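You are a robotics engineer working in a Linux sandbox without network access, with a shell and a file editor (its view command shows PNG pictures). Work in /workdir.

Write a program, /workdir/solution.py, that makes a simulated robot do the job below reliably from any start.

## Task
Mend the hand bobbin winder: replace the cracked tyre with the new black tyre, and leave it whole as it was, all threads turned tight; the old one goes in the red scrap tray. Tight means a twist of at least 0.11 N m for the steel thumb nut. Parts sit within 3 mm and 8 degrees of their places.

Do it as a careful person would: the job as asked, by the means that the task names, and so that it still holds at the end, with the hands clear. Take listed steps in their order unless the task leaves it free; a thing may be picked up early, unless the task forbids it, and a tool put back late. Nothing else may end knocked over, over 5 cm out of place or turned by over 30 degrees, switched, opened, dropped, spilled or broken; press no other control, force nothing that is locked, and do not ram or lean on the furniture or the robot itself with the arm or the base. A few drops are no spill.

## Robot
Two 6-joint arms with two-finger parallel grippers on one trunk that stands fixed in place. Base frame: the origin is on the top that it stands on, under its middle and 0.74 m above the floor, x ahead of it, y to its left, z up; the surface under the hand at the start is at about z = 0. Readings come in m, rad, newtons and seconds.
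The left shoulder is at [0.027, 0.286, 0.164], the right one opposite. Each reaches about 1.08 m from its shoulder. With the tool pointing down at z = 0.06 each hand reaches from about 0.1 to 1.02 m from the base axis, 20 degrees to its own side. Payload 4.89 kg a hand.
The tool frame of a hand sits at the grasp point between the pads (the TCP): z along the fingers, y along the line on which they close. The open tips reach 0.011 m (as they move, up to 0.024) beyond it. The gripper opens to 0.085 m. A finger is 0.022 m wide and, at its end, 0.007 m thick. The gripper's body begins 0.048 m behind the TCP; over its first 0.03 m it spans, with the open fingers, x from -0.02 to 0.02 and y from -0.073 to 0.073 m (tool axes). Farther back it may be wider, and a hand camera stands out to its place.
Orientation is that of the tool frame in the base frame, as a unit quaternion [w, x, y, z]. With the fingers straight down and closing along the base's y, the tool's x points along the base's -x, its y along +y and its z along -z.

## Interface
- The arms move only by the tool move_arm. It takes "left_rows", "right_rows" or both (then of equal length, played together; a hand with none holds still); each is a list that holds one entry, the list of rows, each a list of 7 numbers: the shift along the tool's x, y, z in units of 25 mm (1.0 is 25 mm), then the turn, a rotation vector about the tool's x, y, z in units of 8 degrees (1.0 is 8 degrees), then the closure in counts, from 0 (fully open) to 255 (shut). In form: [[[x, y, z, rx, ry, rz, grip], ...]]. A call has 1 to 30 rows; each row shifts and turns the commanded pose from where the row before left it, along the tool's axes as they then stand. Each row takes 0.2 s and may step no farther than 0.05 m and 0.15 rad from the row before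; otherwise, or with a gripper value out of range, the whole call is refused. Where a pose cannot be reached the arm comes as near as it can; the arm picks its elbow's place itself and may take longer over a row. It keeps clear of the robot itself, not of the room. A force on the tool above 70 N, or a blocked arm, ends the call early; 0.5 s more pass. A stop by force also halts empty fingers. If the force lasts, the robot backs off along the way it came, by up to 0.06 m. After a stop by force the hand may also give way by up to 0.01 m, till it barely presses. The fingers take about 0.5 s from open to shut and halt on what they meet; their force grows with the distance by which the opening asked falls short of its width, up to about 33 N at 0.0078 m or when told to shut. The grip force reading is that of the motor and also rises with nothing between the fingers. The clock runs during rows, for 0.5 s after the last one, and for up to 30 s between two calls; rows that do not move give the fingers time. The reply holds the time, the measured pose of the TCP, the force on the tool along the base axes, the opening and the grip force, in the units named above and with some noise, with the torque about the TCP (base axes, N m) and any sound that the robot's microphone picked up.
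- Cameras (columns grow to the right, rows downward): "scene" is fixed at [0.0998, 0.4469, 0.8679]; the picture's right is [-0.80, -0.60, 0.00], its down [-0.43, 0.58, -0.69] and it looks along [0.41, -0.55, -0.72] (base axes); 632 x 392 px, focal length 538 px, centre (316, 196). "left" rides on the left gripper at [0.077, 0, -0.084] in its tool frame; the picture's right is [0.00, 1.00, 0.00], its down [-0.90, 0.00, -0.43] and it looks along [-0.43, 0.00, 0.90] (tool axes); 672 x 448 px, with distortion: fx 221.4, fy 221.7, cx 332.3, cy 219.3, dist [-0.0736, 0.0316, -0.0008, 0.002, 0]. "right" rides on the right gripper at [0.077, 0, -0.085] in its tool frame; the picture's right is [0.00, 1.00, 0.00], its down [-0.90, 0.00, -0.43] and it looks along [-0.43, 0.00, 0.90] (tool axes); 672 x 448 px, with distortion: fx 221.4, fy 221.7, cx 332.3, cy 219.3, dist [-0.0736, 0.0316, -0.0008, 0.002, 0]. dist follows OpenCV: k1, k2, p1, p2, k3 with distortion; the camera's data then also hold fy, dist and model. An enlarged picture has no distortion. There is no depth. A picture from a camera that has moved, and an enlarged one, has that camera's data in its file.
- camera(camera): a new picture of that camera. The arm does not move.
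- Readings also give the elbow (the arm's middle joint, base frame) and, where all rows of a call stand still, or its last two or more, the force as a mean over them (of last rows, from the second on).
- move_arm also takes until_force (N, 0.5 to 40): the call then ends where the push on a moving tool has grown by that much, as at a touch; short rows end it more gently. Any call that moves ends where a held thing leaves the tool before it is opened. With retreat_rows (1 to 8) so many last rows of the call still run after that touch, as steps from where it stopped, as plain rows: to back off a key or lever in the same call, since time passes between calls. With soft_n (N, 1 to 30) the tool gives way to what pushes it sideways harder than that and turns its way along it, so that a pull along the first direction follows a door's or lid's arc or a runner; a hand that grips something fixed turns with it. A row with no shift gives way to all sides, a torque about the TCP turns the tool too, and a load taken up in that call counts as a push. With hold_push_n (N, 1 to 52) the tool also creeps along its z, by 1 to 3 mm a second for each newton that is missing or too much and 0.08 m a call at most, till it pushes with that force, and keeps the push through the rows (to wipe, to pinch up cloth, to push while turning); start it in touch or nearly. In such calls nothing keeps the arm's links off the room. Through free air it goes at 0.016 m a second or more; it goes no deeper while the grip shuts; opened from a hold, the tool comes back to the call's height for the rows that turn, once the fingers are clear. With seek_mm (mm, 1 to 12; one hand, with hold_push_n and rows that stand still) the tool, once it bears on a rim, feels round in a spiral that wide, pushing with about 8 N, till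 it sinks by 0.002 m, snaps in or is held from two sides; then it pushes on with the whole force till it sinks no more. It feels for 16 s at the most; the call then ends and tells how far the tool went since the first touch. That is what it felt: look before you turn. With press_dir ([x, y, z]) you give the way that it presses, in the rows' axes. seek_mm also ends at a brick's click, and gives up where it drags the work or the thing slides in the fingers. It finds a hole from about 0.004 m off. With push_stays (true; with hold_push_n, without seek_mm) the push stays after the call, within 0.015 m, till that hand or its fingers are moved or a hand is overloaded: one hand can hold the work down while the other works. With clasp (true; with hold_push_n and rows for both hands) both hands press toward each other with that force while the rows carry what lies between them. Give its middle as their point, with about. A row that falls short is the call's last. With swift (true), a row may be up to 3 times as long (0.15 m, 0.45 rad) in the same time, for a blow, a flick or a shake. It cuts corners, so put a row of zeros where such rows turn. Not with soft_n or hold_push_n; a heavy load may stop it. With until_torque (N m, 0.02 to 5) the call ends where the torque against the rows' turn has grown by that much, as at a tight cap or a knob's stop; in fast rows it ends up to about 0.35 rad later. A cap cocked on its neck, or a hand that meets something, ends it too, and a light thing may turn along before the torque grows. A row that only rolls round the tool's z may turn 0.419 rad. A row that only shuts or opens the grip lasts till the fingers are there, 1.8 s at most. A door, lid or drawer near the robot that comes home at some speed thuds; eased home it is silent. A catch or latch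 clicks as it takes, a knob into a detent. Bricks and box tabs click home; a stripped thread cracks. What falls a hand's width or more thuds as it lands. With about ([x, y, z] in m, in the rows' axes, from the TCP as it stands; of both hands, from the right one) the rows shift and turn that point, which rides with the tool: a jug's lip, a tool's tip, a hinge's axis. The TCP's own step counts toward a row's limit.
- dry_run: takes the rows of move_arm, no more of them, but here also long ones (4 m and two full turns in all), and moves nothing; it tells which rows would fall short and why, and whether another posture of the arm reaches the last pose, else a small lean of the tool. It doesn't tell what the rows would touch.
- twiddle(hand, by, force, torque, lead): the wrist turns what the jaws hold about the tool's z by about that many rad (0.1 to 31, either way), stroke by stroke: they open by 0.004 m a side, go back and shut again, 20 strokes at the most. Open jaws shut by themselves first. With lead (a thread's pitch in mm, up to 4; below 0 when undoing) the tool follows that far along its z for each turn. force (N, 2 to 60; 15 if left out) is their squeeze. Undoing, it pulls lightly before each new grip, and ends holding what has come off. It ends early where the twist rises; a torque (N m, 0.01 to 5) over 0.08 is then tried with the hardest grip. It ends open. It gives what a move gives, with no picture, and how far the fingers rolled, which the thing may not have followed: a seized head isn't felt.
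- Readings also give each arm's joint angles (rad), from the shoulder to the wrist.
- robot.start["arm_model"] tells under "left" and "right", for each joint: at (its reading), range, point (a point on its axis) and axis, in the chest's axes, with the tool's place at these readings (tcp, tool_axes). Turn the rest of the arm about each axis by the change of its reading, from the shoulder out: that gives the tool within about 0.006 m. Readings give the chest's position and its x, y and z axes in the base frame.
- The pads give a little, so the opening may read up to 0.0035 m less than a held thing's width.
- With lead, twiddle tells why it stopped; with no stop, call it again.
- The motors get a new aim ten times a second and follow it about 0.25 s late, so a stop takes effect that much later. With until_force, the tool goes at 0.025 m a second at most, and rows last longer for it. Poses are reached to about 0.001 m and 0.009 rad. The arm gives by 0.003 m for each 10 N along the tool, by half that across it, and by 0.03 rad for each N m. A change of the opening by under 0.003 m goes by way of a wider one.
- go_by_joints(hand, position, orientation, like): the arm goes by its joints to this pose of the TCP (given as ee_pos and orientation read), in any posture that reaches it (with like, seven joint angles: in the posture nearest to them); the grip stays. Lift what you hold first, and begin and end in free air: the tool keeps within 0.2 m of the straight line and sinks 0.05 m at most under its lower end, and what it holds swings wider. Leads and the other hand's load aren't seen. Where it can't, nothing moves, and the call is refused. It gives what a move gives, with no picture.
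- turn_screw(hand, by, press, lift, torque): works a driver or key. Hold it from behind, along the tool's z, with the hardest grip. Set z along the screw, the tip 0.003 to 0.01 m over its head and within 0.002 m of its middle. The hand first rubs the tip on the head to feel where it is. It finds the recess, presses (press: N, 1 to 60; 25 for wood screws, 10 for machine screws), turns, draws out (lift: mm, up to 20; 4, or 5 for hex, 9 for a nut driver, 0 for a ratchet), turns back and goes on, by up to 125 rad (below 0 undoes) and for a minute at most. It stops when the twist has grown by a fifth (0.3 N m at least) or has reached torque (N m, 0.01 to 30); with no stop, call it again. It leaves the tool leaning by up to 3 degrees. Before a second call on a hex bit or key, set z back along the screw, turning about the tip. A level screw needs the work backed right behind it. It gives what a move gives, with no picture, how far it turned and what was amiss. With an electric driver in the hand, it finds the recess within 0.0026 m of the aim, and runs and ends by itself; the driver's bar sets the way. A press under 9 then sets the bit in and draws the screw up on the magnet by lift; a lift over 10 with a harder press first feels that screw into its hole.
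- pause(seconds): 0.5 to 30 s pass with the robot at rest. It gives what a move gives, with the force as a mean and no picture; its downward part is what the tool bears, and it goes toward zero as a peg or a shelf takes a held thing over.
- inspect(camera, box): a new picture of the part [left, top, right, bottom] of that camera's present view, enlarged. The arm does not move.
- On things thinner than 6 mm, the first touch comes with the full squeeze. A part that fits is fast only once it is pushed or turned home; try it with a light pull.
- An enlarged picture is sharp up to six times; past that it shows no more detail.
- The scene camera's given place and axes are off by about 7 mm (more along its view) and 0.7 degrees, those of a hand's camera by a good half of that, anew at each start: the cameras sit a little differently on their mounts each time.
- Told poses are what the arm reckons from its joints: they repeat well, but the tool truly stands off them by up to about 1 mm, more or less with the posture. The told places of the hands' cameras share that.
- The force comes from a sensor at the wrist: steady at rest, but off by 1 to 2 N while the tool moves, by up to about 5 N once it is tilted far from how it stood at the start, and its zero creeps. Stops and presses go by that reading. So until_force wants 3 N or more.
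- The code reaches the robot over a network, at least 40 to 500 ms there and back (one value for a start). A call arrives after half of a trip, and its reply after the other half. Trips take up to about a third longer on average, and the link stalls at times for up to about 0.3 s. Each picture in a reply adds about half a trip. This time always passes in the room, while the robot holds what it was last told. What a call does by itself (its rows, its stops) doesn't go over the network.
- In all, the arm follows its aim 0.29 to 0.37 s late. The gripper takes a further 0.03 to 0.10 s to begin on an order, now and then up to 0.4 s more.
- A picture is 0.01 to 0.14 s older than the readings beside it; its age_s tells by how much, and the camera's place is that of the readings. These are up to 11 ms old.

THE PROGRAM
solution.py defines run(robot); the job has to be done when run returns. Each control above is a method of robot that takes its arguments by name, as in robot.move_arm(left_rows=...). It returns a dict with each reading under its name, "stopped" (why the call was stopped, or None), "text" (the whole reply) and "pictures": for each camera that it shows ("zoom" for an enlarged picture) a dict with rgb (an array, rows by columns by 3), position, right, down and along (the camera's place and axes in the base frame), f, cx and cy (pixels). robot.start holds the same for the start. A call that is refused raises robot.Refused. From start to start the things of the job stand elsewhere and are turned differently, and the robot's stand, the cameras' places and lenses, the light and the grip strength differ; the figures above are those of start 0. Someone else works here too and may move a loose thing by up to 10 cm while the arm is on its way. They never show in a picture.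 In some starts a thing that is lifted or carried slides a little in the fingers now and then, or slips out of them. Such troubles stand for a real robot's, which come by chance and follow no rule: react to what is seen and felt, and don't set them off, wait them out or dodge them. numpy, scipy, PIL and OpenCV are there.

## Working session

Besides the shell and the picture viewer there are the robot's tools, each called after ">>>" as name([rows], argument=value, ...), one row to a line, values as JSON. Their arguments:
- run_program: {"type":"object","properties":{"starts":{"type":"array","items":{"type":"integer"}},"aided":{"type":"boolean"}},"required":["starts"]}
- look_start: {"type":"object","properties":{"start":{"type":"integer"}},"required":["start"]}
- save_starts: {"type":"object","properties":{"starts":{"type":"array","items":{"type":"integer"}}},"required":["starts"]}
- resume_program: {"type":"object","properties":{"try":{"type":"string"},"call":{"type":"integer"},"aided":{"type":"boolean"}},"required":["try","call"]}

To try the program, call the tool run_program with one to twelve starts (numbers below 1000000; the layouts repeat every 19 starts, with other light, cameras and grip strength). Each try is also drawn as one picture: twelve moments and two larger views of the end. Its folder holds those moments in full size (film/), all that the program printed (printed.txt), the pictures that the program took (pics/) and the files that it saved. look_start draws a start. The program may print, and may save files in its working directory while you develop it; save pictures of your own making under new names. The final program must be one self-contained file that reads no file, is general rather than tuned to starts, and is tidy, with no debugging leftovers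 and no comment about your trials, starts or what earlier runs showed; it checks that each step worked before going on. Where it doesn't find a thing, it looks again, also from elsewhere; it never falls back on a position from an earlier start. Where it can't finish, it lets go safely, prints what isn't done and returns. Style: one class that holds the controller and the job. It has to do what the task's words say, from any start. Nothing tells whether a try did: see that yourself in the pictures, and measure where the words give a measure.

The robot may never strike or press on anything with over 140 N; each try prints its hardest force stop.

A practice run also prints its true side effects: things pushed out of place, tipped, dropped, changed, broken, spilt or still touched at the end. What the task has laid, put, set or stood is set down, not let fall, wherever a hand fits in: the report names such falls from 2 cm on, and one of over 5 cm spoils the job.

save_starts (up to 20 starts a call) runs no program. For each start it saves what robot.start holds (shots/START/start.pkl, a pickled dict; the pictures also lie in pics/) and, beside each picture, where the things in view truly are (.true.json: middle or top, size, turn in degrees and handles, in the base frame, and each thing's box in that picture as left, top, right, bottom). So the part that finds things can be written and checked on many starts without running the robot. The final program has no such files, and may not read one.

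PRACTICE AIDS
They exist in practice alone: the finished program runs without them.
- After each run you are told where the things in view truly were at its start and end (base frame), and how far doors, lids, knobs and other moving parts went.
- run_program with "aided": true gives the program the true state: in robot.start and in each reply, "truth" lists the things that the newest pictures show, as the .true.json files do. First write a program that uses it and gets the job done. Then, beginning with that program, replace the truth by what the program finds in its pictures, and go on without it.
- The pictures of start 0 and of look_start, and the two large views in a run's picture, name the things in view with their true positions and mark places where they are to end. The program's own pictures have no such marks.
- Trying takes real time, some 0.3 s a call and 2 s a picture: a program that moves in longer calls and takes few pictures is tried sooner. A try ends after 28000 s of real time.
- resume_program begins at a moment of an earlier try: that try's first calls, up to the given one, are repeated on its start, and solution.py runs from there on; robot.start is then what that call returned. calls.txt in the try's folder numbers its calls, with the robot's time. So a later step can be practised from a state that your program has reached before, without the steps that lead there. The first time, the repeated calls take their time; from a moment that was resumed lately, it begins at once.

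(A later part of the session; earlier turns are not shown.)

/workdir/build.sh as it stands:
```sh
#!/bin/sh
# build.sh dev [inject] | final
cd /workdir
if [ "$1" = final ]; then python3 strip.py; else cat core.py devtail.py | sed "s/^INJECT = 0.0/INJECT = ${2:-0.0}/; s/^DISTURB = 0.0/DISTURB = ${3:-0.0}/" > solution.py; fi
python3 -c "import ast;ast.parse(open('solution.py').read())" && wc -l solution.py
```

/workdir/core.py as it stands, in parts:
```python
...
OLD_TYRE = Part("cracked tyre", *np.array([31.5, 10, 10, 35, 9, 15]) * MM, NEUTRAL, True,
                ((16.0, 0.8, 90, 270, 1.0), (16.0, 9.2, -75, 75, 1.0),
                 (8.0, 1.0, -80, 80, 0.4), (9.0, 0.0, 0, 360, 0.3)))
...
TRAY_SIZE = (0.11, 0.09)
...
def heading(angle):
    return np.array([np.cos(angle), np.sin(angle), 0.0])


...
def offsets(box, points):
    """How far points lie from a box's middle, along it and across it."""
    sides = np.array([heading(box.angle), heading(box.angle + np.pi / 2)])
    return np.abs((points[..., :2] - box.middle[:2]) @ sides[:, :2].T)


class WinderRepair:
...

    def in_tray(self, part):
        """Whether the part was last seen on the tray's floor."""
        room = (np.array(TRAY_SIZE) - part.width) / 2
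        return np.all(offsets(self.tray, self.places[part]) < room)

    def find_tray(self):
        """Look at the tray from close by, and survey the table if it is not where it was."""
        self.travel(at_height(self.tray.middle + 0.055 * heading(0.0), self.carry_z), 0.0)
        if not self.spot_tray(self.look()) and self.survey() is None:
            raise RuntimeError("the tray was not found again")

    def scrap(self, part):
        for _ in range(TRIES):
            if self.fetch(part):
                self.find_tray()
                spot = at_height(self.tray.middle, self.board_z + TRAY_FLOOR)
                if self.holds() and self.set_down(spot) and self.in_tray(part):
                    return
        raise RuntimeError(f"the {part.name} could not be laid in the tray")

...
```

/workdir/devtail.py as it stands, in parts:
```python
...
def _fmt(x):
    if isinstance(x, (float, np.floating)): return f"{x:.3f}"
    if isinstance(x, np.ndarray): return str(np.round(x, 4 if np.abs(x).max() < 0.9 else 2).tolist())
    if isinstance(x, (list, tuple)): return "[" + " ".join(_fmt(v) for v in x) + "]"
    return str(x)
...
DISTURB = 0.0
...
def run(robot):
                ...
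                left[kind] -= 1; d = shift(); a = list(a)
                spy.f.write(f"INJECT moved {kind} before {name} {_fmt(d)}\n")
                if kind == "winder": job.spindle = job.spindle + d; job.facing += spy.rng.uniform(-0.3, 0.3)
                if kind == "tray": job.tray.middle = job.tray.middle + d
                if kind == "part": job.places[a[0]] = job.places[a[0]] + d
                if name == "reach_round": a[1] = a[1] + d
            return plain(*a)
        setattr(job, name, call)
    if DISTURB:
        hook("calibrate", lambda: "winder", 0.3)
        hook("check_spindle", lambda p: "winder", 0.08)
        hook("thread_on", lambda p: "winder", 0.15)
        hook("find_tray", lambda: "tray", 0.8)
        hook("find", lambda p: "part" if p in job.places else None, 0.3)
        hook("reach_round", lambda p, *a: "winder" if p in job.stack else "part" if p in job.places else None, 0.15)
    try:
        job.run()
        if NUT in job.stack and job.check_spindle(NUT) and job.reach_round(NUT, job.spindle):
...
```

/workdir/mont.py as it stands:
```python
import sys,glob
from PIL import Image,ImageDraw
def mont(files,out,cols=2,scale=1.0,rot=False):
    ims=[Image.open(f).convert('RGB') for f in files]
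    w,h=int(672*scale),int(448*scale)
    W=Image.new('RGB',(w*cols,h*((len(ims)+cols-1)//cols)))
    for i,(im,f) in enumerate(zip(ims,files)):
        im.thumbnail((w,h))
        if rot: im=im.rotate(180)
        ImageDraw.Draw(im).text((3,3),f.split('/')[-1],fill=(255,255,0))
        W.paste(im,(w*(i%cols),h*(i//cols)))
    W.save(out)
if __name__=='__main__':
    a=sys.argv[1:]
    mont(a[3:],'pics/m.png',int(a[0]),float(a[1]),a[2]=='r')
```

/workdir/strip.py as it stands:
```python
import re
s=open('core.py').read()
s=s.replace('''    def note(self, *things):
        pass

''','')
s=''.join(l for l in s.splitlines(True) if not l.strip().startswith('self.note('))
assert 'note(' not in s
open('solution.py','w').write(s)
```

```bash
cd /workdir; cat > tidy2.py <<'EOF'
s=open('core.py').read()
old=s[s.index('    def in_tray(self'):s.index('    def find_tray(')]
s=s.replace(old,'')
new='''    def in_tray(self, part):
        """Look at the tray anew; True if the part was last seen over its floor."""
        self.find_tray()
        room = (np.array(TRAY_SIZE) - part.width) / 2
        return np.all(offsets(self.tray, self.places[part]) < room)

'''
s=s.replace('    def scrap(self, part):',new+'    def scrap(self, part):')
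open('core.py','w').write(s)
d=open('devtail.py').read()
d=d.replace('''    if DISTURB:
''','''    if DISTURB < 0:
        plain_set = job.set_down; todo = [1]
        def set_down(spot):
            if todo and job.grasp.part == OLD_TYRE:
                todo.pop(); d = spy.rng.uniform(0.04, 0.1) * heading(spy.rng.uniform(-1.7, 1.7) + np.pi / 2)
                spy.f.write(f"INJECT moved tray before set_down {_fmt(d)}\\n"); print("tray off by", _fmt(d))
                job.tray.middle = job.tray.middle + d; spot = spot + d
            return plain_set(spot)
        job.set_down = set_down
    if DISTURB > 0:
''')
open('devtail.py','w').write(d)
EOF
python3 tidy2.py; ./build.sh dev 0.0 -1; grep -n "^DISTURB" solution.py
```

```text
1307 solution.py
1230:DISTURB = -1
```

>>> run_program(starts=[56,57,58,59], aided=true)

```text
start 56: the program ran to its end; ended at 759 s after 247 calls; force stops 0; side effects: none; picture: runs/025_start56/film.png
truly, at the start (base frame, m): drive wheel middle [0.323, -0.02, 0.054], turned -90.0 degrees; black tyre middle [0.385, -0.225, 0.014], turned -11.0 degrees; brass flange middle [0.323, -0.086, 0.05], turned -90.0 degrees; teal bobbin middle [0.323, -0.086, 0.059], turned -90.0 degrees; axle cap middle [0.323, -0.02, 0.058], turned -90.0 degrees; steel thumb nut middle [0.323, -0.086, 0.073], turned -90.0 degrees; cracked tyre middle [0.323, -0.086, 0.04], turned -90.0 degrees; scrap top [0.343, 0.19, 0.013], turned -90.0 degrees; hand winder leaflet middle [0.598, -0.067, 0.133], turned -91.0 degrees; red scrap tray middle [0.343, 0.19, 0.02], turned -90.0 degrees; pink baby t-shirt middle [0.377, -0.546, 0.033], its own corners (two of the hem, then the upper outer ends) [[0.412, -0.523, 0.007], [0.427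, -0.588, 0.002], [0.413, -0.609, 0.001], [0.309, -0.492, 0.001]], the middle of its top edge [0.397, -0.584, 0.041], 21% lying open; hand winder base middle [0.323, -0.05, 0.043], turned -90.0 degrees; cream project board middle [0.323, -0.05, 0.005], turned -90.0 degrees; yellow baby t-shirt middle [0.376, 0.455, 0.032], its own corners (two of the hem, then the upper outer ends) [[0.428, 0.488, 0.002], [0.393, 0.463, 0.002], [0.3, 0.503, 0.006], [0.421, 0.364, 0.001]], the middle of its top edge [0.3, 0.406, 0.008], 24% lying open
truly, at the end (base frame, m): drive wheel middle [0.322, -0.021, 0.054], turned -91.0 degrees; black tyre middle [0.321, -0.088, 0.04], turned -12.0 degrees; brass flange middle [0.321, -0.087, 0.05], turned -91.0 degrees; teal bobbin middle [0.321, -0.087, 0.059], turned -91.0 degrees; axle cap middle [0.322, -0.021, 0.058], turned -91.0 degrees; steel thumb nut middle [0.321, -0.087, 0.073], turned -81.0 degrees; cracked tyre middle [0.342, 0.185, 0.018], turned -96.0 degrees; scrap top [0.343, 0.19, 0.013], turned -90.0 degrees; hand winder base middle [0.322, -0.051, 0.043], turned -91.0 degrees; cream project board middle [0.323, -0.05, 0.005], turned -90.0 degrees; hand winder leaflet middle [0.598, -0.067, 0.133], turned -91.0 degrees; red scrap tray middle [0.343, 0.19, 0.02], turned -90.0 degrees
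tray off by [0.0709, 0.016, 0.0]
The winder is mended.
undoing twist [0.15, 0.16, 0.18, 0.17, 0.19, 0.14, 0.17, 0.17, 0.19]

start 57: the program ran to its end; ended at 767 s after 276 calls; force stops 0; side effects: none; picture: runs/025_start57/film.png
truly, at the start (base frame, m): drive wheel middle [0.373, 0.03, 0.054], turned -90.0 degrees; black tyre middle [0.356, -0.264, 0.014], turned -54.0 degrees; brass flange middle [0.373, -0.036, 0.05], turned -90.0 degrees; teal bobbin middle [0.373, -0.036, 0.059], turned -90.0 degrees; axle cap middle [0.373, 0.03, 0.058], turned -90.0 degrees; steel thumb nut middle [0.373, -0.036, 0.073], turned -90.0 degrees; cracked tyre middle [0.373, -0.037, 0.04], turned -90.0 degrees; scrap top [0.393, 0.24, 0.013], turned -90.0 degrees; hand winder leaflet middle [0.641, 0.0, 0.133], turned -90.0 degrees; red scrap tray middle [0.393, 0.24, 0.02], turned -90.0 degrees; pink baby t-shirt middle [0.427, -0.497, 0.033], its own corners (two of the hem, then the upper outer ends) [[0.461, -0.473, 0.007], [0.477, -0.539, 0.002], [0.463, -0.559, 0.001], [0.359, -0.442, 0.001]], the middle of its top edge [0.447, -0.535, 0.041], 21% lying open; hand winder base middle [0.373, 0.0, 0.043], turned -90.0 degrees; cream project board middle [0.373, 0.0, 0.005], turned -90.0 degrees
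truly, at the end (base frame, m): drive wheel middle [0.372, 0.029, 0.054], turned -90.0 degrees; black tyre middle [0.372, -0.038, 0.04], turned -60.0 degrees; brass flange middle [0.371, -0.037, 0.05], turned -155.0 degrees; teal bobbin middle [0.372, -0.038, 0.059], turned -91.0 degrees; axle cap middle [0.372, 0.029, 0.058], turned -91.0 degrees; steel thumb nut middle [0.372, -0.037, 0.073], turned -66.0 degrees; cracked tyre middle [0.391, 0.233, 0.018], turned -88.0 degrees; scrap top [0.393, 0.24, 0.013], turned -90.0 degrees; hand winder base middle [0.372, -0.001, 0.043], turned -91.0 degrees; cream project board middle [0.373, 0.0, 0.005], turned -90.0 degrees; hand winder leaflet middle [0.641, 0.0, 0.133], turned -90.0 degrees; red scrap tray middle [0.393, 0.24, 0.02], turned -90.0 degrees
tray off by [0.0594, 0.0011, 0.0]
The winder is mended.
undoing twist [0.18, 0.21, 0.27, 0.25, 0.31, 0.31, 0.31, 0.31, 0.26]

start 58: the program ran to its end; ended at 848 s after 259 calls; force stops 0; side effects: none; picture: runs/025_start58/film.png
truly, at the start (base frame, m): drive wheel middle [0.323, 0.08, 0.054], turned -90.0 degrees; black tyre middle [0.238, -0.21, 0.014], turned 125.0 degrees; brass flange middle [0.323, 0.014, 0.05], turned -90.0 degrees; teal bobbin middle [0.323, 0.014, 0.059], turned -90.0 degrees; axle cap middle [0.323, 0.08, 0.058], turned -90.0 degrees; steel thumb nut middle [0.323, 0.014, 0.073], turned -90.0 degrees; cracked tyre middle [0.323, 0.013, 0.04], turned -90.0 degrees; scrap top [0.343, 0.29, 0.013], turned -90.0 degrees; hand winder leaflet middle [0.591, 0.05, 0.133], turned -90.0 degrees; red scrap tray middle [0.343, 0.29, 0.02], turned -90.0 degrees; yellow baby t-shirt middle [0.376, 0.554, 0.032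], its own corners (two of the hem, then the upper outer ends) [[0.429, 0.588, 0.002], [0.393, 0.563, 0.002], [0.301, 0.603, 0.006], [0.422, 0.464, 0.001]], the middle of its top edge [0.3, 0.506, 0.008], 24% lying open; hand winder base middle [0.323, 0.05, 0.043], turned -90.0 degrees
truly, at the end (base frame, m): drive wheel middle [0.322, 0.079, 0.054], turned -91.0 degrees; black tyre middle [0.321, 0.013, 0.04], turned 123.0 degrees; brass flange middle [0.321, 0.013, 0.05], turned -91.0 degrees; teal bobbin middle [0.321, 0.013, 0.059], turned -91.0 degrees; axle cap middle [0.322, 0.079, 0.058], turned -91.0 degrees; steel thumb nut middle [0.321, 0.013, 0.073], turned -91.0 degrees; cracked tyre middle [0.342, 0.29, 0.018], turned -92.0 degrees; scrap top [0.343, 0.29, 0.013], turned -90.0 degrees; hand winder base middle [0.322, 0.049, 0.043], turned -91.0 degrees; cream project board middle [0.323, 0.05, 0.005], turned -90.0 degrees; hand winder leaflet middle [0.591, 0.05, 0.133], turned -90.0 degrees; red scrap tray middle [0.343, 0.29, 0.02], turned -90.0 degrees
tray off by [0.0012, 0.0974, 0.0]
The winder is mended.
undoing twist [0.15, 0.14, 0.14, 0.14, 0.12, 0.11, 0.09, 0.09, 0.07]

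start 59: the program ran to its end; ended at 769 s after 260 calls; force stops 0; side effects: none; picture: runs/025_start59/film.png
truly, at the start (base frame, m): drive wheel middle [0.323, 0.13, 0.054], turned -90.0 degrees; black tyre middle [0.277, -0.038, 0.014], turned -34.0 degrees; brass flange middle [0.323, 0.064, 0.05], turned -90.0 degrees; teal bobbin middle [0.323, 0.064, 0.059], turned -90.0 degrees; axle cap middle [0.323, 0.13, 0.058], turned -90.0 degrees; steel thumb nut middle [0.323, 0.064, 0.073], turned -90.0 degrees; cracked tyre middle [0.323, 0.063, 0.04], turned -90.0 degrees; scrap top [0.343, 0.34, 0.013], turned -90.0 degrees; hand winder leaflet middle [0.591, 0.1, 0.133], turned -90.0 degrees; red scrap tray middle [0.343, 0.34, 0.02], turned -90.0 degrees; yellow baby t-shirt middle [0.376, 0.604, 0.032], its own corners (two of the hem, then the upper outer ends) [[0.429, 0.638, 0.002], [0.393, 0.613, 0.002], [0.301, 0.653, 0.006], [0.422, 0.514, 0.001]], the middle of its top edge [0.3, 0.556, 0.008], 24% lying open; hand winder base middle [0.323, 0.1, 0.043], turned -90.0 degrees; cream project board middle [0.323, 0.1, 0.005], turned -90.0 degrees
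truly, at the end (base frame, m): drive wheel middle [0.322, 0.129, 0.054], turned -91.0 degrees; black tyre middle [0.321, 0.062, 0.04], turned -38.0 degrees; brass flange middle [0.321, 0.062, 0.05], turned -91.0 degrees; teal bobbin middle [0.321, 0.062, 0.059], turned -91.0 degrees; axle cap middle [0.322, 0.129, 0.058], turned -91.0 degrees; steel thumb nut middle [0.321, 0.062, 0.073], turned -102.0 degrees; cracked tyre middle [0.343, 0.339, 0.018], turned -91.0 degrees; scrap top [0.343, 0.34, 0.013], turned -90.0 degrees; hand winder base middle [0.322, 0.099, 0.043], turned -91.0 degrees; cream project board middle [0.323, 0.1, 0.005], turned -90.0 degrees; hand winder leaflet middle [0.591, 0.1, 0.133], turned -90.0 degrees; red scrap tray middle [0.343, 0.34, 0.02], turned -90.0 degrees
tray off by [-0.089, 0.0126, 0.0]
The winder is mended.
undoing twist [0.17, 0.13, 0.12, 0.11, 0.15, 0.1, 0.1, 0.1, 0.1]
```

```bash
cd /workdir; ./build.sh final; cp core.py core_v7.py; cp solution.py sol_final_a.py; grep -n "INJECT\|note(\|_Spy\|open(" solution.py; awk 'length>100' solution.py; md5sum solution.py
```

```text
1199 solution.py
f35fef5f52cfbaebc3af24bfd25536cf  solution.py
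```

>>> run_program(starts=[110,111,112,113,114,115,116,117,118,119], aided=false)

```text
start 110: the program ran to its end; ended at 710 s after 211 calls; force stops 0; side effects: none; picture: runs/026_start110/film.png
truly, at the start (base frame, m): drive wheel middle [0.323, 0.03, 0.054], turned -90.0 degrees; black tyre middle [0.246, -0.224, 0.014], turned 99.0 degrees; brass flange middle [0.323, -0.036, 0.05], turned -90.0 degrees; teal bobbin middle [0.323, -0.036, 0.059], turned -90.0 degrees; axle cap middle [0.323, 0.03, 0.058], turned -90.0 degrees; steel thumb nut middle [0.323, -0.036, 0.073], turned -90.0 degrees; cracked tyre middle [0.323, -0.037, 0.04], turned -90.0 degrees; scrap top [0.343, 0.24, 0.013], turned -90.0 degrees; hand winder leaflet middle [0.6, -0.036, 0.133], turned -90.0 degrees; hand winder base middle [0.323, 0.0, 0.043], turned -90.0 degrees; cream project board middle [0.323, 0.0, 0.005], turned -90.0 degrees; red scrap tray middle [0.343, 0.24, 0.02], turned -90.0 degrees; pink baby t-shirt middle [0.377, -0.497, 0.033], its own corners (two of the hem, then the upper outer ends) [[0.411, -0.473, 0.007], [0.427, -0.539, 0.002], [0.413, -0.559, 0.001], [0.309, -0.442, 0.001]], the middle of its top edge [0.397, -0.535, 0.041], 21% lying open
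truly, at the end (base frame, m): drive wheel middle [0.322, 0.029, 0.054], turned -91.0 degrees; black tyre middle [0.322, -0.037, 0.04], turned 101.0 degrees; brass flange middle [0.322, -0.037, 0.05], turned -91.0 degrees; teal bobbin middle [0.322, -0.037, 0.059], turned -91.0 degrees; axle cap middle [0.322, 0.029, 0.058], turned -91.0 degrees; steel thumb nut middle [0.321, -0.038, 0.073], turned -88.0 degrees; cracked tyre middle [0.342, 0.239, 0.018], turned -94.0 degrees; scrap top [0.343, 0.24, 0.013], turned -90.0 degrees; hand winder base middle [0.322, -0.001, 0.043], turned -91.0 degrees; cream project board middle [0.323, 0.0, 0.005], turned -90.0 degrees; hand winder leaflet middle [0.6, -0.036, 0.133], turned -90.0 degrees; red scrap tray middle [0.343, 0.24, 0.02], turned -90.0 degrees
The winder is mended.

start 111: the program ran to its end; ended at 692 s after 212 calls; force stops 0; side effects: none; picture: runs/026_start111/film.png
truly, at the start (base frame, m): drive wheel middle [0.323, 0.08, 0.054], turned -90.0 degrees; black tyre middle [0.265, -0.23, 0.014], turned -17.0 degrees; brass flange middle [0.323, 0.014, 0.05], turned -90.0 degrees; teal bobbin middle [0.323, 0.014, 0.059], turned -90.0 degrees; axle cap middle [0.323, 0.08, 0.058], turned -90.0 degrees; steel thumb nut middle [0.323, 0.014, 0.073], turned -90.0 degrees; cracked tyre middle [0.323, 0.013, 0.04], turned -90.0 degrees; scrap top [0.343, 0.29, 0.013], turned -90.0 degrees; hand winder leaflet middle [0.596, 0.025, 0.133], turned -90.0 degrees; red scrap tray middle [0.343, 0.29, 0.02], turned -90.0 degrees; hand winder base middle [0.323, 0.05, 0.043], turned -90.0 degrees; cream project board middle [0.323, 0.05, 0.005], turned -90.0 degrees; yellow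 baby t-shirt middle [0.376, 0.554, 0.032], its own corners (two of the hem, then the upper outer ends) [[0.429, 0.588, 0.002], [0.393, 0.563, 0.002], [0.301, 0.603, 0.006], [0.422, 0.464, 0.001]], the middle of its top edge [0.3, 0.506, 0.008], 24% lying open
truly, at the end (base frame, m): drive wheel middle [0.322, 0.079, 0.054], turned -91.0 degrees; black tyre middle [0.321, 0.013, 0.04], turned -70.0 degrees; brass flange middle [0.321, 0.013, 0.05], turned -90.0 degrees; teal bobbin middle [0.322, 0.012, 0.059], turned -90.0 degrees; axle cap middle [0.322, 0.079, 0.058], turned -91.0 degrees; steel thumb nut middle [0.321, 0.012, 0.073], turned -103.0 degrees; cracked tyre middle [0.343, 0.29, 0.018], turned -92.0 degrees; scrap top [0.343, 0.29, 0.013], turned -90.0 degrees; hand winder base middle [0.322, 0.049, 0.043], turned -91.0 degrees; cream project board middle [0.323, 0.05, 0.005], turned -90.0 degrees; hand winder leaflet middle [0.596, 0.025, 0.133], turned -90.0 degrees; red scrap tray middle [0.343, 0.29, 0.02], turned -90.0 degrees
The winder is mended.

start 112: the program ran to its end; ended at 748 s after 252 calls; force stops 0; side effects: none; picture: runs/026_start112/film.png
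truly, at the start (base frame, m): drive wheel middle [0.323, -0.07, 0.054], turned -90.0 degrees; black tyre middle [0.283, -0.371, 0.014], turned -40.0 degrees; brass flange middle [0.323, -0.136, 0.05], turned -90.0 degrees; teal bobbin middle [0.323, -0.136, 0.059], turned -90.0 degrees; axle cap middle [0.323, -0.07, 0.058], turned -90.0 degrees; steel thumb nut middle [0.323, -0.136, 0.073], turned -90.0 degrees; cracked tyre middle [0.323, -0.136, 0.04], turned -90.0 degrees; scrap top [0.343, 0.14, 0.013], turned -90.0 degrees; hand winder leaflet middle [0.591, -0.1, 0.133], turned -90.0 degrees; pink baby t-shirt middle [0.377, -0.596, 0.033], its own corners (two of the hem, then the upper outer ends) [[0.412, -0.573, 0.007], [0.428, -0.638, 0.002], [0.413, -0.659, 0.001], [0.309, -0.542, 0.001]], the middle of its top edge [0.397, -0.634, 0.041], 21% lying open; red scrap tray middle [0.343, 0.14, 0.02], turned -90.0 degrees; hand winder base middle [0.323, -0.1, 0.043], turned -90.0 degrees; cream project board middle [0.323, -0.1, 0.005], turned -90.0 degrees
truly, at the end (base frame, m): drive wheel middle [0.322, -0.07, 0.054], turned -91.0 degrees; black tyre middle [0.322, -0.137, 0.04], turned -39.0 degrees; brass flange middle [0.322, -0.137, 0.05], turned -92.0 degrees; teal bobbin middle [0.321, -0.137, 0.059], turned -91.0 degrees; axle cap middle [0.322, -0.071, 0.058], turned -91.0 degrees; steel thumb nut middle [0.321, -0.137, 0.073], turned -79.0 degrees; cracked tyre middle [0.343, 0.138, 0.018], turned -89.0 degrees; scrap top [0.343, 0.14, 0.013], turned -90.0 degrees; hand winder base middle [0.322, -0.101, 0.043], turned -91.0 degrees; cream project board middle [0.323, -0.1, 0.005], turned -90.0 degrees; hand winder leaflet middle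 [0.591, -0.1, 0.133], turned -90.0 degrees; red scrap tray middle [0.343, 0.14, 0.02], turned -90.0 degrees
The winder is mended.

start 113: the program ran to its end; ended at 704 s after 211 calls; force stops 0; side effects: none; picture: runs/026_start113/film.png
truly, at the start (base frame, m): drive wheel middle [0.323, -0.02, 0.054], turned -90.0 degrees; black tyre middle [0.385, -0.225, 0.014], turned -11.0 degrees; brass flange middle [0.323, -0.086, 0.05], turned -90.0 degrees; teal bobbin middle [0.323, -0.086, 0.059], turned -90.0 degrees; axle cap middle [0.323, -0.02, 0.058], turned -90.0 degrees; steel thumb nut middle [0.323, -0.086, 0.073], turned -90.0 degrees; cracked tyre middle [0.323, -0.086, 0.04], turned -90.0 degrees; scrap top [0.343, 0.19, 0.013], turned -90.0 degrees; hand winder leaflet middle [0.598, -0.067, 0.133], turned -91.0 degrees; red scrap tray middle [0.343, 0.19, 0.02], turned -90.0 degrees; hand winder base middle [0.323, -0.05, 0.043], turned -90.0 degrees; yellow baby t-shirt middle [0.376, 0.455, 0.032], its own corners (two of the hem, then the upper outer ends) [[0.428, 0.488, 0.002], [0.393, 0.463, 0.002], [0.3, 0.503, 0.006], [0.421, 0.364, 0.001]], the middle of its top edge [0.3, 0.406, 0.008], 24% lying open; cream project board middle [0.323, -0.05, 0.005], turned -90.0 degrees; pink baby t-shirt middle [0.377, -0.546, 0.033], its own corners (two of the hem, then the upper outer ends) [[0.412, -0.523, 0.007], [0.427, -0.588, 0.002], [0.413, -0.609, 0.001], [0.309, -0.492, 0.001]], the middle of its top edge [0.397, -0.584, 0.041], 21% lying open
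truly, at the end (base frame, m): drive wheel middle [0.322, -0.021, 0.054], turned -91.0 degrees; black tyre middle [0.321, -0.087, 0.04], turned -13.0 degrees; brass flange middle [0.321, -0.087, 0.05], turned -92.0 degrees; teal bobbin middle [0.321, -0.088, 0.059], turned -92.0 degrees; axle cap middle [0.322, -0.021, 0.058], turned -91.0 degrees; steel thumb nut middle [0.321, -0.087, 0.073], turned -91.0 degrees; cracked tyre middle [0.344, 0.19, 0.018], turned -96.0 degrees; scrap top [0.343, 0.19, 0.013], turned -90.0 degrees; hand winder base middle [0.322, -0.051, 0.043], turned -91.0 degrees; cream project board middle [0.323, -0.05, 0.005], turned -90.0 degrees; hand winder leaflet middle [0.598, -0.067, 0.133], turned -91.0 degrees; red scrap tray middle [0.343, 0.19, 0.02], turned -90.0 degrees
The winder is mended.

start 114: the program ran to its end; ended at 714 s after 211 calls; force stops 0; side effects: none; picture: runs/026_start114/film.png
truly, at the start (base frame, m): drive wheel middle [0.373, 0.03, 0.054], turned -90.0 degrees; black tyre middle [0.356, -0.264, 0.014], turned -54.0 degrees; brass flange middle [0.373, -0.036, 0.05], turned -90.0 degrees; teal bobbin middle [0.373, -0.036, 0.059], turned -90.0 degrees; axle cap middle [0.373, 0.03, 0.058], turned -90.0 degrees; steel thumb nut middle [0.373, -0.036, 0.073], turned -90.0 degrees; cracked tyre middle [0.373, -0.037, 0.04], turned -90.0 degrees; scrap top [0.393, 0.24, 0.013], turned -90.0 degrees; hand winder leaflet middle [0.641, 0.0, 0.133], turned -90.0 degrees; red scrap tray middle [0.393, 0.24, 0.02], turned -90.0 degrees; hand winder base middle [0.373, 0.0, 0.043], turned -90.0 degrees; cream project board middle [0.373, 0.0, 0.005], turned -90.0 degrees; pink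 baby t-shirt middle [0.427, -0.497, 0.033], its own corners (two of the hem, then the upper outer ends) [[0.461, -0.473, 0.007], [0.477, -0.539, 0.002], [0.463, -0.559, 0.001], [0.359, -0.442, 0.001]], the middle of its top edge [0.447, -0.535, 0.041], 21% lying open; yellow baby t-shirt middle [0.426, 0.504, 0.032], its own corners (two of the hem, then the upper outer ends) [[0.479, 0.538, 0.002], [0.443, 0.513, 0.002], [0.351, 0.553, 0.006], [0.472, 0.414, 0.001]], the middle of its top edge [0.35, 0.456, 0.008], 24% lying open
truly, at the end (base frame, m): drive wheel middle [0.372, 0.029, 0.054], turned -91.0 degrees; black tyre middle [0.371, -0.038, 0.04], turned -19.0 degrees; brass flange middle [0.372, -0.037, 0.05], turned -91.0 degrees; teal bobbin middle [0.372, -0.037, 0.059], turned -91.0 degrees; axle cap middle [0.372, 0.029, 0.058], turned -91.0 degrees; steel thumb nut middle [0.371, -0.038, 0.073], turned -87.0 degrees; cracked tyre middle [0.393, 0.239, 0.018], turned -87.0 degrees; scrap top [0.393, 0.24, 0.013], turned -90.0 degrees; hand winder base middle [0.372, -0.001, 0.043], turned -91.0 degrees; cream project board middle [0.373, 0.0, 0.005], turned -90.0 degrees; hand winder leaflet middle [0.641, 0.0, 0.133], turned -90.0 degrees; red scrap tray middle [0.393, 0.24, 0.02], turned -90.0 degrees
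The winder is mended.

start 115: the program ran to its end; ended at 675 s after 212 calls; force stops 0; side effects: none; picture: runs/026_start115/film.png
truly, at the start (base frame, m): drive wheel middle [0.323, 0.08, 0.054], turned -90.0 degrees; black tyre middle [0.238, -0.21, 0.014], turned 125.0 degrees; brass flange middle [0.323, 0.014, 0.05], turned -90.0 degrees; teal bobbin middle [0.323, 0.014, 0.059], turned -90.0 degrees; axle cap middle [0.323, 0.08, 0.058], turned -90.0 degrees; steel thumb nut middle [0.323, 0.014, 0.073], turned -90.0 degrees; cracked tyre middle [0.323, 0.013, 0.04], turned -90.0 degrees; scrap top [0.343, 0.29, 0.013], turned -90.0 degrees; hand winder leaflet middle [0.591, 0.05, 0.133], turned -90.0 degrees; red scrap tray middle [0.343, 0.29, 0.02], turned -90.0 degrees; pink baby t-shirt middle [0.377, -0.447, 0.033], its own corners (two of the hem, then the upper outer ends) [[0.411, -0.423, 0.007], [0.427, -0.489, 0.002], [0.413, -0.509, 0.001], [0.309, -0.392, 0.001]], the middle of its top edge [0.397, -0.485, 0.041], 21% lying open; hand winder base middle [0.323, 0.05, 0.043], turned -90.0 degrees; yellow baby t-shirt middle [0.376, 0.554, 0.032], its own corners (two of the hem, then the upper outer ends) [[0.429, 0.588, 0.002], [0.393, 0.563, 0.002], [0.301, 0.603, 0.006], [0.422, 0.464, 0.001]], the middle of its top edge [0.3, 0.506, 0.008], 24% lying open; cream project board middle [0.323, 0.05, 0.005], turned -90.0 degrees
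truly, at the end (base frame, m): drive wheel middle [0.323, 0.079, 0.054], turned -90.0 degrees; black tyre middle [0.322, 0.013, 0.04], turned 123.0 degrees; brass flange middle [0.322, 0.013, 0.05], turned -90.0 degrees; teal bobbin middle [0.323, 0.013, 0.059], turned -91.0 degrees; axle cap middle [0.323, 0.079, 0.058], turned -90.0 degrees; steel thumb nut middle [0.322, 0.013, 0.073], turned -87.0 degrees; cracked tyre middle [0.342, 0.288, 0.018], turned -92.0 degrees; scrap top [0.343, 0.29, 0.013], turned -90.0 degrees; hand winder base middle [0.323, 0.049, 0.043], turned -90.0 degrees; cream project board middle [0.323, 0.05, 0.005], turned -90.0 degrees; hand winder leaflet middle [0.591, 0.05, 0.133], turned -90.0 degrees; red scrap tray middle [0.343, 0.29, 0.02], turned -90.0 degrees
The winder is mended.

start 116: the program ran to its end; ended at 779 s after 211 calls; force stops 0; side effects: none; picture: runs/026_start116/film.png
truly, at the start (base frame, m): drive wheel middle [0.323, 0.13, 0.054], turned -90.0 degrees; black tyre middle [0.277, -0.038, 0.014], turned -34.0 degrees; brass flange middle [0.323, 0.064, 0.05], turned -90.0 degrees; teal bobbin middle [0.323, 0.064, 0.059], turned -90.0 degrees; axle cap middle [0.323, 0.13, 0.058], turned -90.0 degrees; steel thumb nut middle [0.323, 0.064, 0.073], turned -90.0 degrees; cracked tyre middle [0.323, 0.063, 0.04], turned -90.0 degrees; scrap top [0.343, 0.34, 0.013], turned -90.0 degrees; hand winder leaflet middle [0.591, 0.1, 0.133], turned -90.0 degrees; red scrap tray middle [0.343, 0.34, 0.02], turned -90.0 degrees; yellow baby t-shirt middle [0.376, 0.604, 0.032], its own corners (two of the hem, then the upper outer ends) [[0.429, 0.638, 0.002], [0.393, 0.613, 0.002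], [0.301, 0.653, 0.006], [0.422, 0.514, 0.001]], the middle of its top edge [0.3, 0.556, 0.008], 24% lying open; hand winder base middle [0.323, 0.1, 0.043], turned -90.0 degrees; cream project board middle [0.323, 0.1, 0.005], turned -90.0 degrees
truly, at the end (base frame, m): drive wheel middle [0.323, 0.129, 0.054], turned -91.0 degrees; black tyre middle [0.322, 0.063, 0.04], turned -37.0 degrees; brass flange middle [0.322, 0.063, 0.05], turned -90.0 degrees; teal bobbin middle [0.322, 0.063, 0.059], turned -92.0 degrees; axle cap middle [0.323, 0.129, 0.058], turned -91.0 degrees; steel thumb nut middle [0.322, 0.063, 0.073], turned -107.0 degrees; cracked tyre middle [0.345, 0.339, 0.018], turned -91.0 degrees; scrap top [0.343, 0.34, 0.013], turned -90.0 degrees; hand winder base middle [0.322, 0.099, 0.043], turned -91.0 degrees; cream project board middle [0.323, 0.1, 0.005], turned -90.0 degrees; hand winder leaflet middle [0.591, 0.1, 0.133], turned -90.0 degrees; red scrap tray middle [0.343, 0.34, 0.02], turned -90.0 degrees
The winder is mended.

start 117: the program ran to its end; ended at 698 s after 212 calls; force stops 0; side effects: none; picture: runs/026_start117/film.png
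truly, at the start (base frame, m): drive wheel middle [0.373, -0.07, 0.054], turned -90.0 degrees; black tyre middle [0.27, -0.102, 0.014], turned 64.0 degrees; brass flange middle [0.373, -0.136, 0.05], turned -90.0 degrees; teal bobbin middle [0.373, -0.136, 0.059], turned -90.0 degrees; axle cap middle [0.373, -0.07, 0.058], turned -90.0 degrees; steel thumb nut middle [0.373, -0.136, 0.073], turned -90.0 degrees; cracked tyre middle [0.373, -0.136, 0.04], turned -90.0 degrees; scrap top [0.393, 0.14, 0.013], turned -90.0 degrees; red scrap tray middle [0.393, 0.14, 0.02], turned -90.0 degrees; hand winder leaflet middle [0.641, -0.1, 0.133], turned -90.0 degrees; pink baby t-shirt middle [0.427, -0.596, 0.033], its own corners (two of the hem, then the upper outer ends) [[0.462, -0.573, 0.007], [0.478, -0.638, 0.002], [0.463, -0.659, 0.001], [0.359, -0.542, 0.001]], the middle of its top edge [0.447, -0.634, 0.041], 21% lying open; yellow baby t-shirt middle [0.426, 0.405, 0.032], its own corners (two of the hem, then the upper outer ends) [[0.478, 0.438, 0.002], [0.443, 0.413, 0.002], [0.35, 0.453, 0.006], [0.471, 0.314, 0.001]], the middle of its top edge [0.35, 0.356, 0.008], 24% lying open; hand winder base middle [0.373, -0.1, 0.043], turned -90.0 degrees; cream project board middle [0.373, -0.1, 0.005], turned -90.0 degrees
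truly, at the end (base frame, m): drive wheel middle [0.372, -0.071, 0.054], turned -91.0 degrees; black tyre middle [0.371, -0.137, 0.04], turned -12.0 degrees; brass flange middle [0.371, -0.137, 0.05], turned -90.0 degrees; teal bobbin middle [0.371, -0.137, 0.059], turned -90.0 degrees; axle cap middle [0.372, -0.071, 0.058], turned -91.0 degrees; steel thumb nut middle [0.371, -0.137, 0.073], turned -106.0 degrees; cracked tyre middle [0.392, 0.139, 0.018], turned -94.0 degrees; scrap top [0.393, 0.14, 0.013], turned -90.0 degrees; hand winder base middle [0.372, -0.101, 0.043], turned -91.0 degrees; cream project board middle [0.373, -0.1, 0.005], turned -90.0 degrees; hand winder leaflet middle [0.641, -0.1, 0.133], turned -90.0 degrees; red scrap tray middle [0.393, 0.14, 0.02], turned -90.0 degrees
The winder is mended.

start 118: the program ran to its end; ended at 676 s after 211 calls; force stops 0; side effects: none; picture: runs/026_start118/film.png
truly, at the start (base frame, m): drive wheel middle [0.323, -0.02, 0.054], turned -90.0 degrees; black tyre middle [0.365, -0.3, 0.014], turned 158.0 degrees; brass flange middle [0.323, -0.086, 0.05], turned -90.0 degrees; teal bobbin middle [0.323, -0.086, 0.059], turned -90.0 degrees; axle cap middle [0.323, -0.02, 0.058], turned -90.0 degrees; steel thumb nut middle [0.323, -0.086, 0.073], turned -90.0 degrees; cracked tyre middle [0.323, -0.086, 0.04], turned -90.0 degrees; scrap top [0.343, 0.19, 0.013], turned -90.0 degrees; hand winder leaflet middle [0.594, -0.051, 0.133], turned -90.0 degrees; red scrap tray middle [0.343, 0.19, 0.02], turned -90.0 degrees; hand winder base middle [0.323, -0.05, 0.043], turned -90.0 degrees; cream project board middle [0.323, -0.05, 0.005], turned -90.0 degrees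; pink baby t-shirt middle [0.377, -0.546, 0.033], its own corners (two of the hem, then the upper outer ends) [[0.412, -0.523, 0.007], [0.427, -0.588, 0.002], [0.413, -0.609, 0.001], [0.309, -0.492, 0.001]], the middle of its top edge [0.397, -0.584, 0.041], 21% lying open
truly, at the end (base frame, m): drive wheel middle [0.322, -0.021, 0.054], turned -91.0 degrees; black tyre middle [0.321, -0.087, 0.04], turned 159.0 degrees; brass flange middle [0.321, -0.087, 0.05], turned -91.0 degrees; teal bobbin middle [0.321, -0.088, 0.059], turned -89.0 degrees; axle cap middle [0.322, -0.021, 0.058], turned -91.0 degrees; steel thumb nut middle [0.321, -0.088, 0.073], turned -81.0 degrees; cracked tyre middle [0.343, 0.19, 0.018], turned -96.0 degrees; scrap top [0.343, 0.19, 0.013], turned -90.0 degrees; hand winder base middle [0.322, -0.051, 0.043], turned -91.0 degrees; cream project board middle [0.323, -0.05, 0.005], turned -90.0 degrees; hand winder leaflet middle [0.594, -0.051, 0.133], turned -90.0 degrees; red scrap tray middle [0.343, 0.19, 0.02], turned -90.0 degrees
The winder is mended.

start 119: the program ran to its end; ended at 763 s after 271 calls; force stops 0; side effects: none; picture: runs/026_start119/film.png
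truly, at the start (base frame, m): drive wheel middle [0.223, 0.03, 0.054], turned -90.0 degrees; black tyre middle [0.246, -0.126, 0.014], turned -88.0 degrees; brass flange middle [0.223, -0.036, 0.05], turned -90.0 degrees; axle cap middle [0.223, 0.03, 0.058], turned -90.0 degrees; steel thumb nut middle [0.223, -0.036, 0.073], turned -90.0 degrees; cracked tyre middle [0.223, -0.037, 0.04], turned -90.0 degrees; scrap top [0.243, 0.24, 0.013], turned -90.0 degrees; hand winder leaflet middle [0.491, 0.0, 0.133], turned -90.0 degrees; red scrap tray middle [0.243, 0.24, 0.02], turned -90.0 degrees; yellow baby t-shirt middle [0.276, 0.504, 0.032], its own corners (two of the hem, then the upper outer ends) [[0.329, 0.538, 0.002], [0.293, 0.513, 0.002], [0.201, 0.553, 0.006], [0.322, 0.414, 0.001]], the middle of its top edge [0.2, 0.456, 0.008], 24% lying open; pink baby t-shirt middle [0.277, -0.497, 0.033], its own corners (two of the hem, then the upper outer ends) [[0.311, -0.473, 0.007], [0.327, -0.539, 0.002], [0.313, -0.559, 0.001], [0.209, -0.442, 0.001]], the middle of its top edge [0.297, -0.535, 0.041], 21% lying open; hand winder base middle [0.223, 0.0, 0.043], turned -90.0 degrees; cream project board middle [0.223, 0.0, 0.005], turned -90.0 degrees
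truly, at the end (base frame, m): drive wheel middle [0.222, 0.026, 0.054], turned -90.0 degrees; black tyre middle [0.222, -0.04, 0.04], turned -91.0 degrees; brass flange middle [0.222, -0.04, 0.05], turned -16.0 degrees; teal bobbin middle [0.222, -0.04, 0.059], turned -115.0 degrees; axle cap middle [0.222, 0.026, 0.058], turned -91.0 degrees; steel thumb nut middle [0.222, -0.04, 0.073], turned -66.0 degrees; cracked tyre middle [0.244, 0.24, 0.018], turned -87.0 degrees; scrap top [0.243, 0.24, 0.013], turned -90.0 degrees; hand winder base middle [0.222, -0.004, 0.043], turned -91.0 degrees; cream project board middle [0.223, 0.0, 0.005], turned -90.0 degrees; hand winder leaflet middle [0.491, 0.0, 0.133], turned -90.0 degrees; red scrap tray middle [0.243, 0.24, 0.02], turned -90.0 degrees
The winder is mended.
```

```bash
cd /workdir; for s in 110 111 112 113 114 115 116 117 118 119; do echo "== $s: $(wc -l < runs/026_start$s/calls.txt) calls; twiddles $(grep -c twiddle runs/026_start$s/calls.txt); dry $(grep -c dry_run runs/026_start$s/calls.txt); inspect $(grep -c inspect runs/026_start$s/calls.txt); moves $(grep -c move_arm runs/026_start$s/calls.txt)"; done; python3 mont.py 8 0.3 n $(ls runs/026_start119/pics/*zoom.png | tail -n +8); cp pics/m.png pics/m119.png;  python3 mont.py 8 0.3 n $(ls runs/026_start112/pics/*zoom.png | tail -n +8); cp pics/m.png pics/m112.png
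```

```text
== 110: 211 calls; twiddles 6; dry 12; inspect 35; moves 155
== 111: 212 calls; twiddles 6; dry 12; inspect 35; moves 156
== 112: 252 calls; twiddles 6; dry 31; inspect 39; moves 173
== 113: 211 calls; twiddles 6; dry 12; inspect 35; moves 155
== 114: 211 calls; twiddles 6; dry 12; inspect 35; moves 155
== 115: 212 calls; twiddles 6; dry 12; inspect 35; moves 156
== 116: 211 calls; twiddles 6; dry 12; inspect 35; moves 155
== 117: 212 calls; twiddles 6; dry 12; inspect 35; moves 156
== 118: 211 calls; twiddles 6; dry 12; inspect 35; moves 155
== 119: 271 calls; twiddles 6; dry 20; inspect 49; moves 193
```

View /workdir/pics/m119.png

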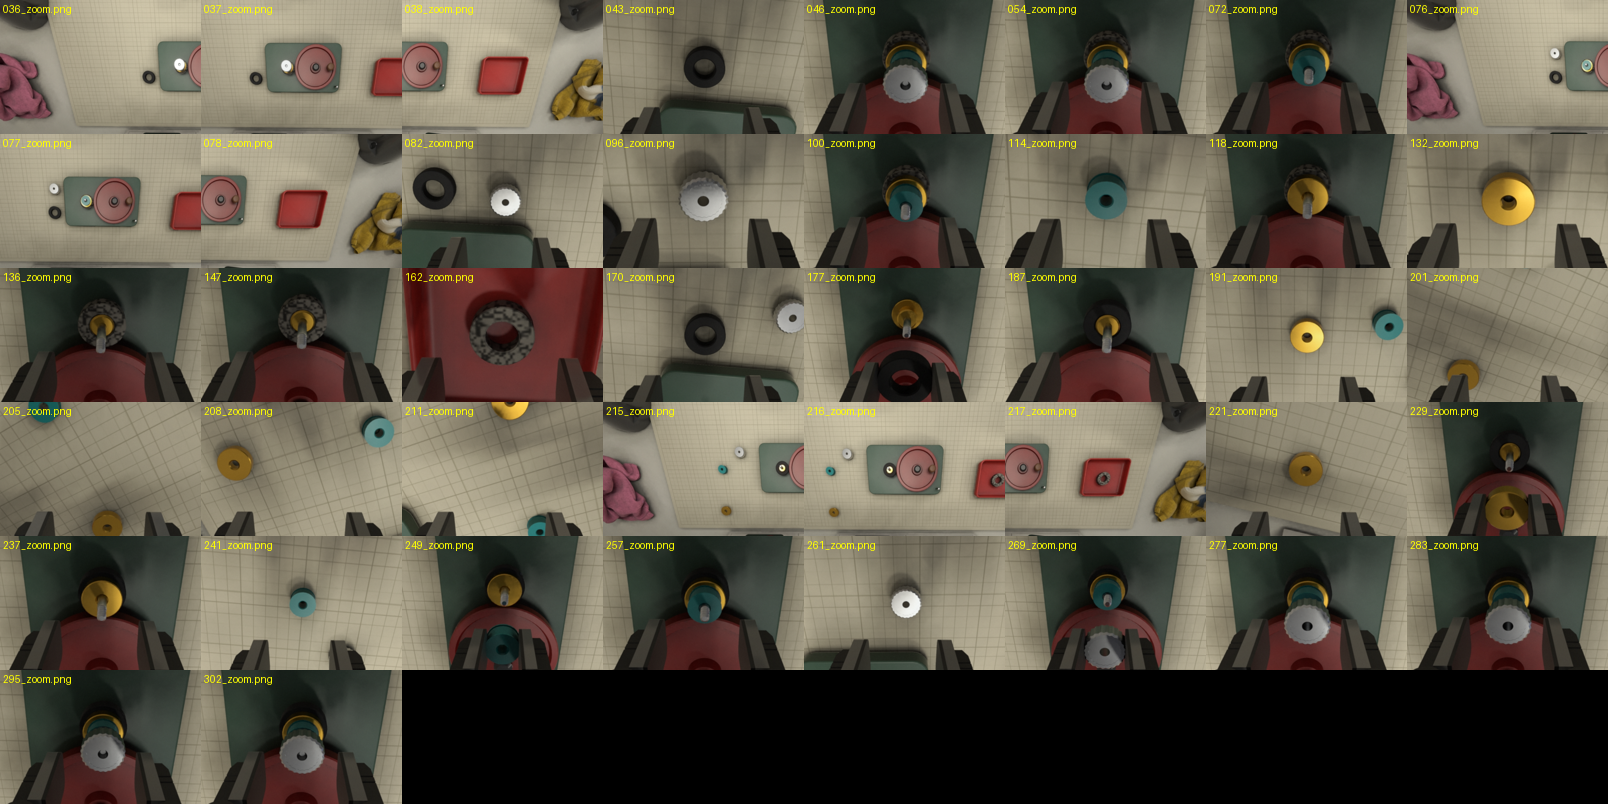

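View /workdir/pics/m112.png

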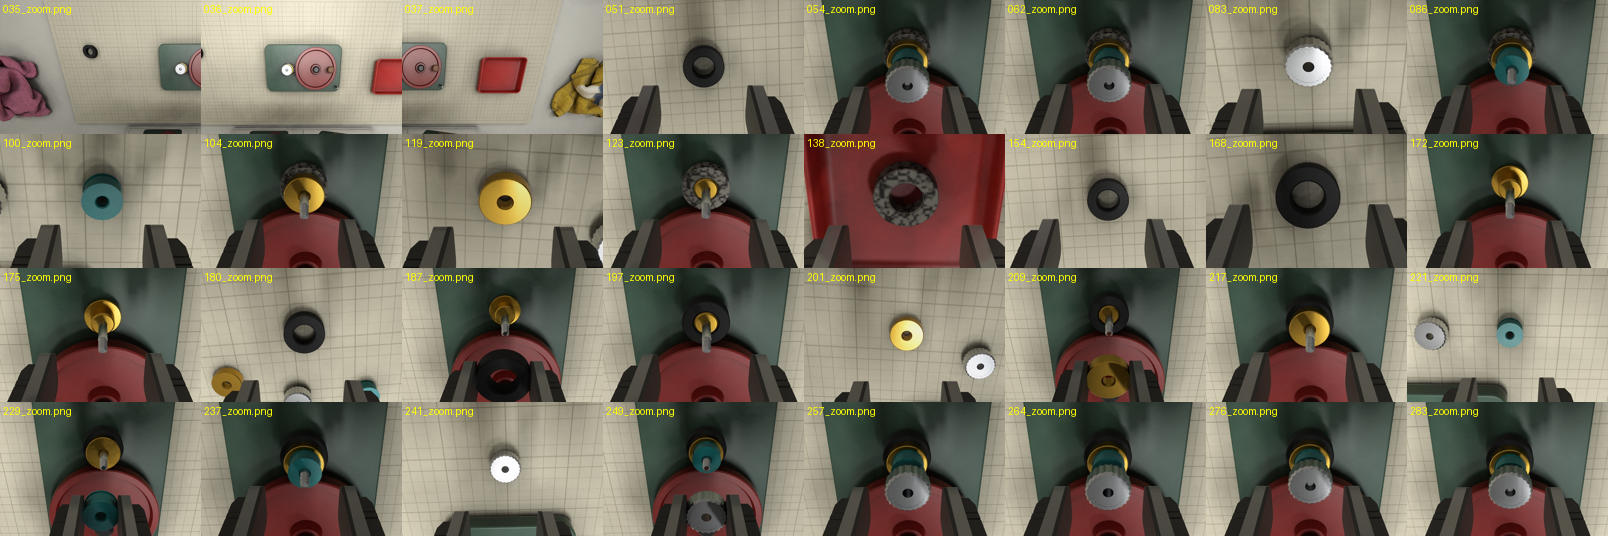

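```bash
cd /workdir; cat > creep.py <<'EOF'
import re,sys,glob
for f in sorted(sum((glob.glob(p+'/log.txt') for p in sys.argv[1:]),[])):
    last=None; out=[]; since=[]
    for l in open(f):
        m=re.search(r'base\[([-\d.]+), ([-\d.]+), ([-\d.]+)\]',l)
        if m:
            p=(float(m[1]),float(m[2]))
            if last and max(abs(p[0]-last[0]),abs(p[1]-last[1]))>0.00025:
                out.append(f"{l.split()[0]}({(p[0]-last[0])*1e3:.1f},{(p[1]-last[1])*1e3:.1f}){'T' if any('twiddle' in s for s in since) else ''}")
            last=p; since=[]
        else: since.append(l)
    print(f.split('/')[1],' '.join(out))
EOF
python3 creep.py 'runs/025_*' 'runs/023_*'; grep -n "twiddle" runs/025_start58/log.txt | cut -c1-260; sed -n 1,3p runs/025_start58/log.txt | cut -c1-200; grep -m2 inspect runs/025_start58/log.txt | cut -c1-400
```

```text
023_start44 #283(-1.0,-1.0)T
023_start46 #351(-1.0,-1.0)T
023_start48 #58(-1.0,-1.0)T #102(1.0,0.0) #239(-1.0,0.0)
023_start49 #252(-1.0,-1.0)T
023_start50 #74(0.0,-1.0)T #358(-1.0,0.0)
023_start52 #315(-1.0,-1.0)
025_start56 #58(-1.0,-1.0)T #161(0.0,1.0) #199(0.0,-1.0)
025_start57 #244(-1.0,-1.0)T
025_start58 #211(-1.0,0.0) #227(0.0,-1.0)T
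025_start59 #58(0.0,-1.0)T #212(-1.0,0.0)
65:  #47 twiddle t=166.5 n= p=[0.3227, 0.0131, 0.0954] j7=-2.559 F=[0.0, 0.2, 0.7] Tz=0.01 gap=0.036 rolled -14.329
66:  #48 twiddle t=229.8 n= p=[0.3223, 0.0128, 0.097] j7=-2.553 F=[0.1, -0.4, 0.6] Tz=-0.01 gap=0.036 rolled -12.566
67:  #49 twiddle t=290.7 n= p=[0.3225, 0.0131, 0.1033] j7=-2.548 F=[-0.1, -0.4, -0.3] Tz=-0.02 gap=0.024 STOP it has come off its thread and is still held rolled -12.566
317:  #221 twiddle t=695.8 n= p=[0.3215, 0.0123, 0.0952] j7=2.679 F=[-0.2, -0.4, 0.8] Tz=-0.01 gap=0.0367 rolled 19.199
318:  #222 twiddle t=758.5 n= p=[0.3214, 0.0123, 0.0925] j7=2.665 F=[-1.0, 0.7, 1.4] Tz=-0.02 gap=0.0364 rolled 15.708
319:  #223 twiddle t=784.0 n= p=[0.3211, 0.0123, 0.0922] j7=1.539 F=[0.4, 0.7, 2.0] Tz=0.0 gap=0.0352 STOP the twist at the wrist rose to the torque asked for rolled 2.531
  #1 move_arm t=1.9 n= p=[0.5367, -0.1638, 0.3513] j7=0.243 F=[0.1, 0.2, 0.4] Tz=0.0 gap=0.0852
  #2 move_arm t=3.4 n=2 p=[0.5362, -0.1642, 0.3799] j7=0.243 F=[0.8, 0.1, -0.4] Tz=-0.01 gap=0.0852
  #3 move_arm t=8.3 n= p=[0.5363, -0.1641, 0.3799] j7=0.243 F=[0.5, 0.6, -0.9] Tz=-0.02 gap=0.0852
  #7 inspect black tyre[0.238, -0.21, 0.014]/0 brass flange[0.323, 0.014, 0.05]/0 teal bobbin[0.323, 0.014, 0.059]/0 nut[0.323, 0.014, 0.073]/0 cracked tyre[0.323, 0.013, 0.04]/0 base[0.323, 0.05, 0.043]/0
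  #10 inspect black tyre[0.238, -0.21, 0.014]/0 brass flange[0.323, 0.014, 0.05]/0 teal bobbin[0.323, 0.014, 0.059]/0 nut[0.323, 0.014, 0.073]/0 cracked tyre[0.323, 0.013, 0.04]/0 base[0.323, 0.05, 0.043]/0 tray[0.343, 0.29, 0.02]/0
```

```bash
cd /workdir; ./build.sh dev 0.0 0.0
```

```text
1307 solution.py
```

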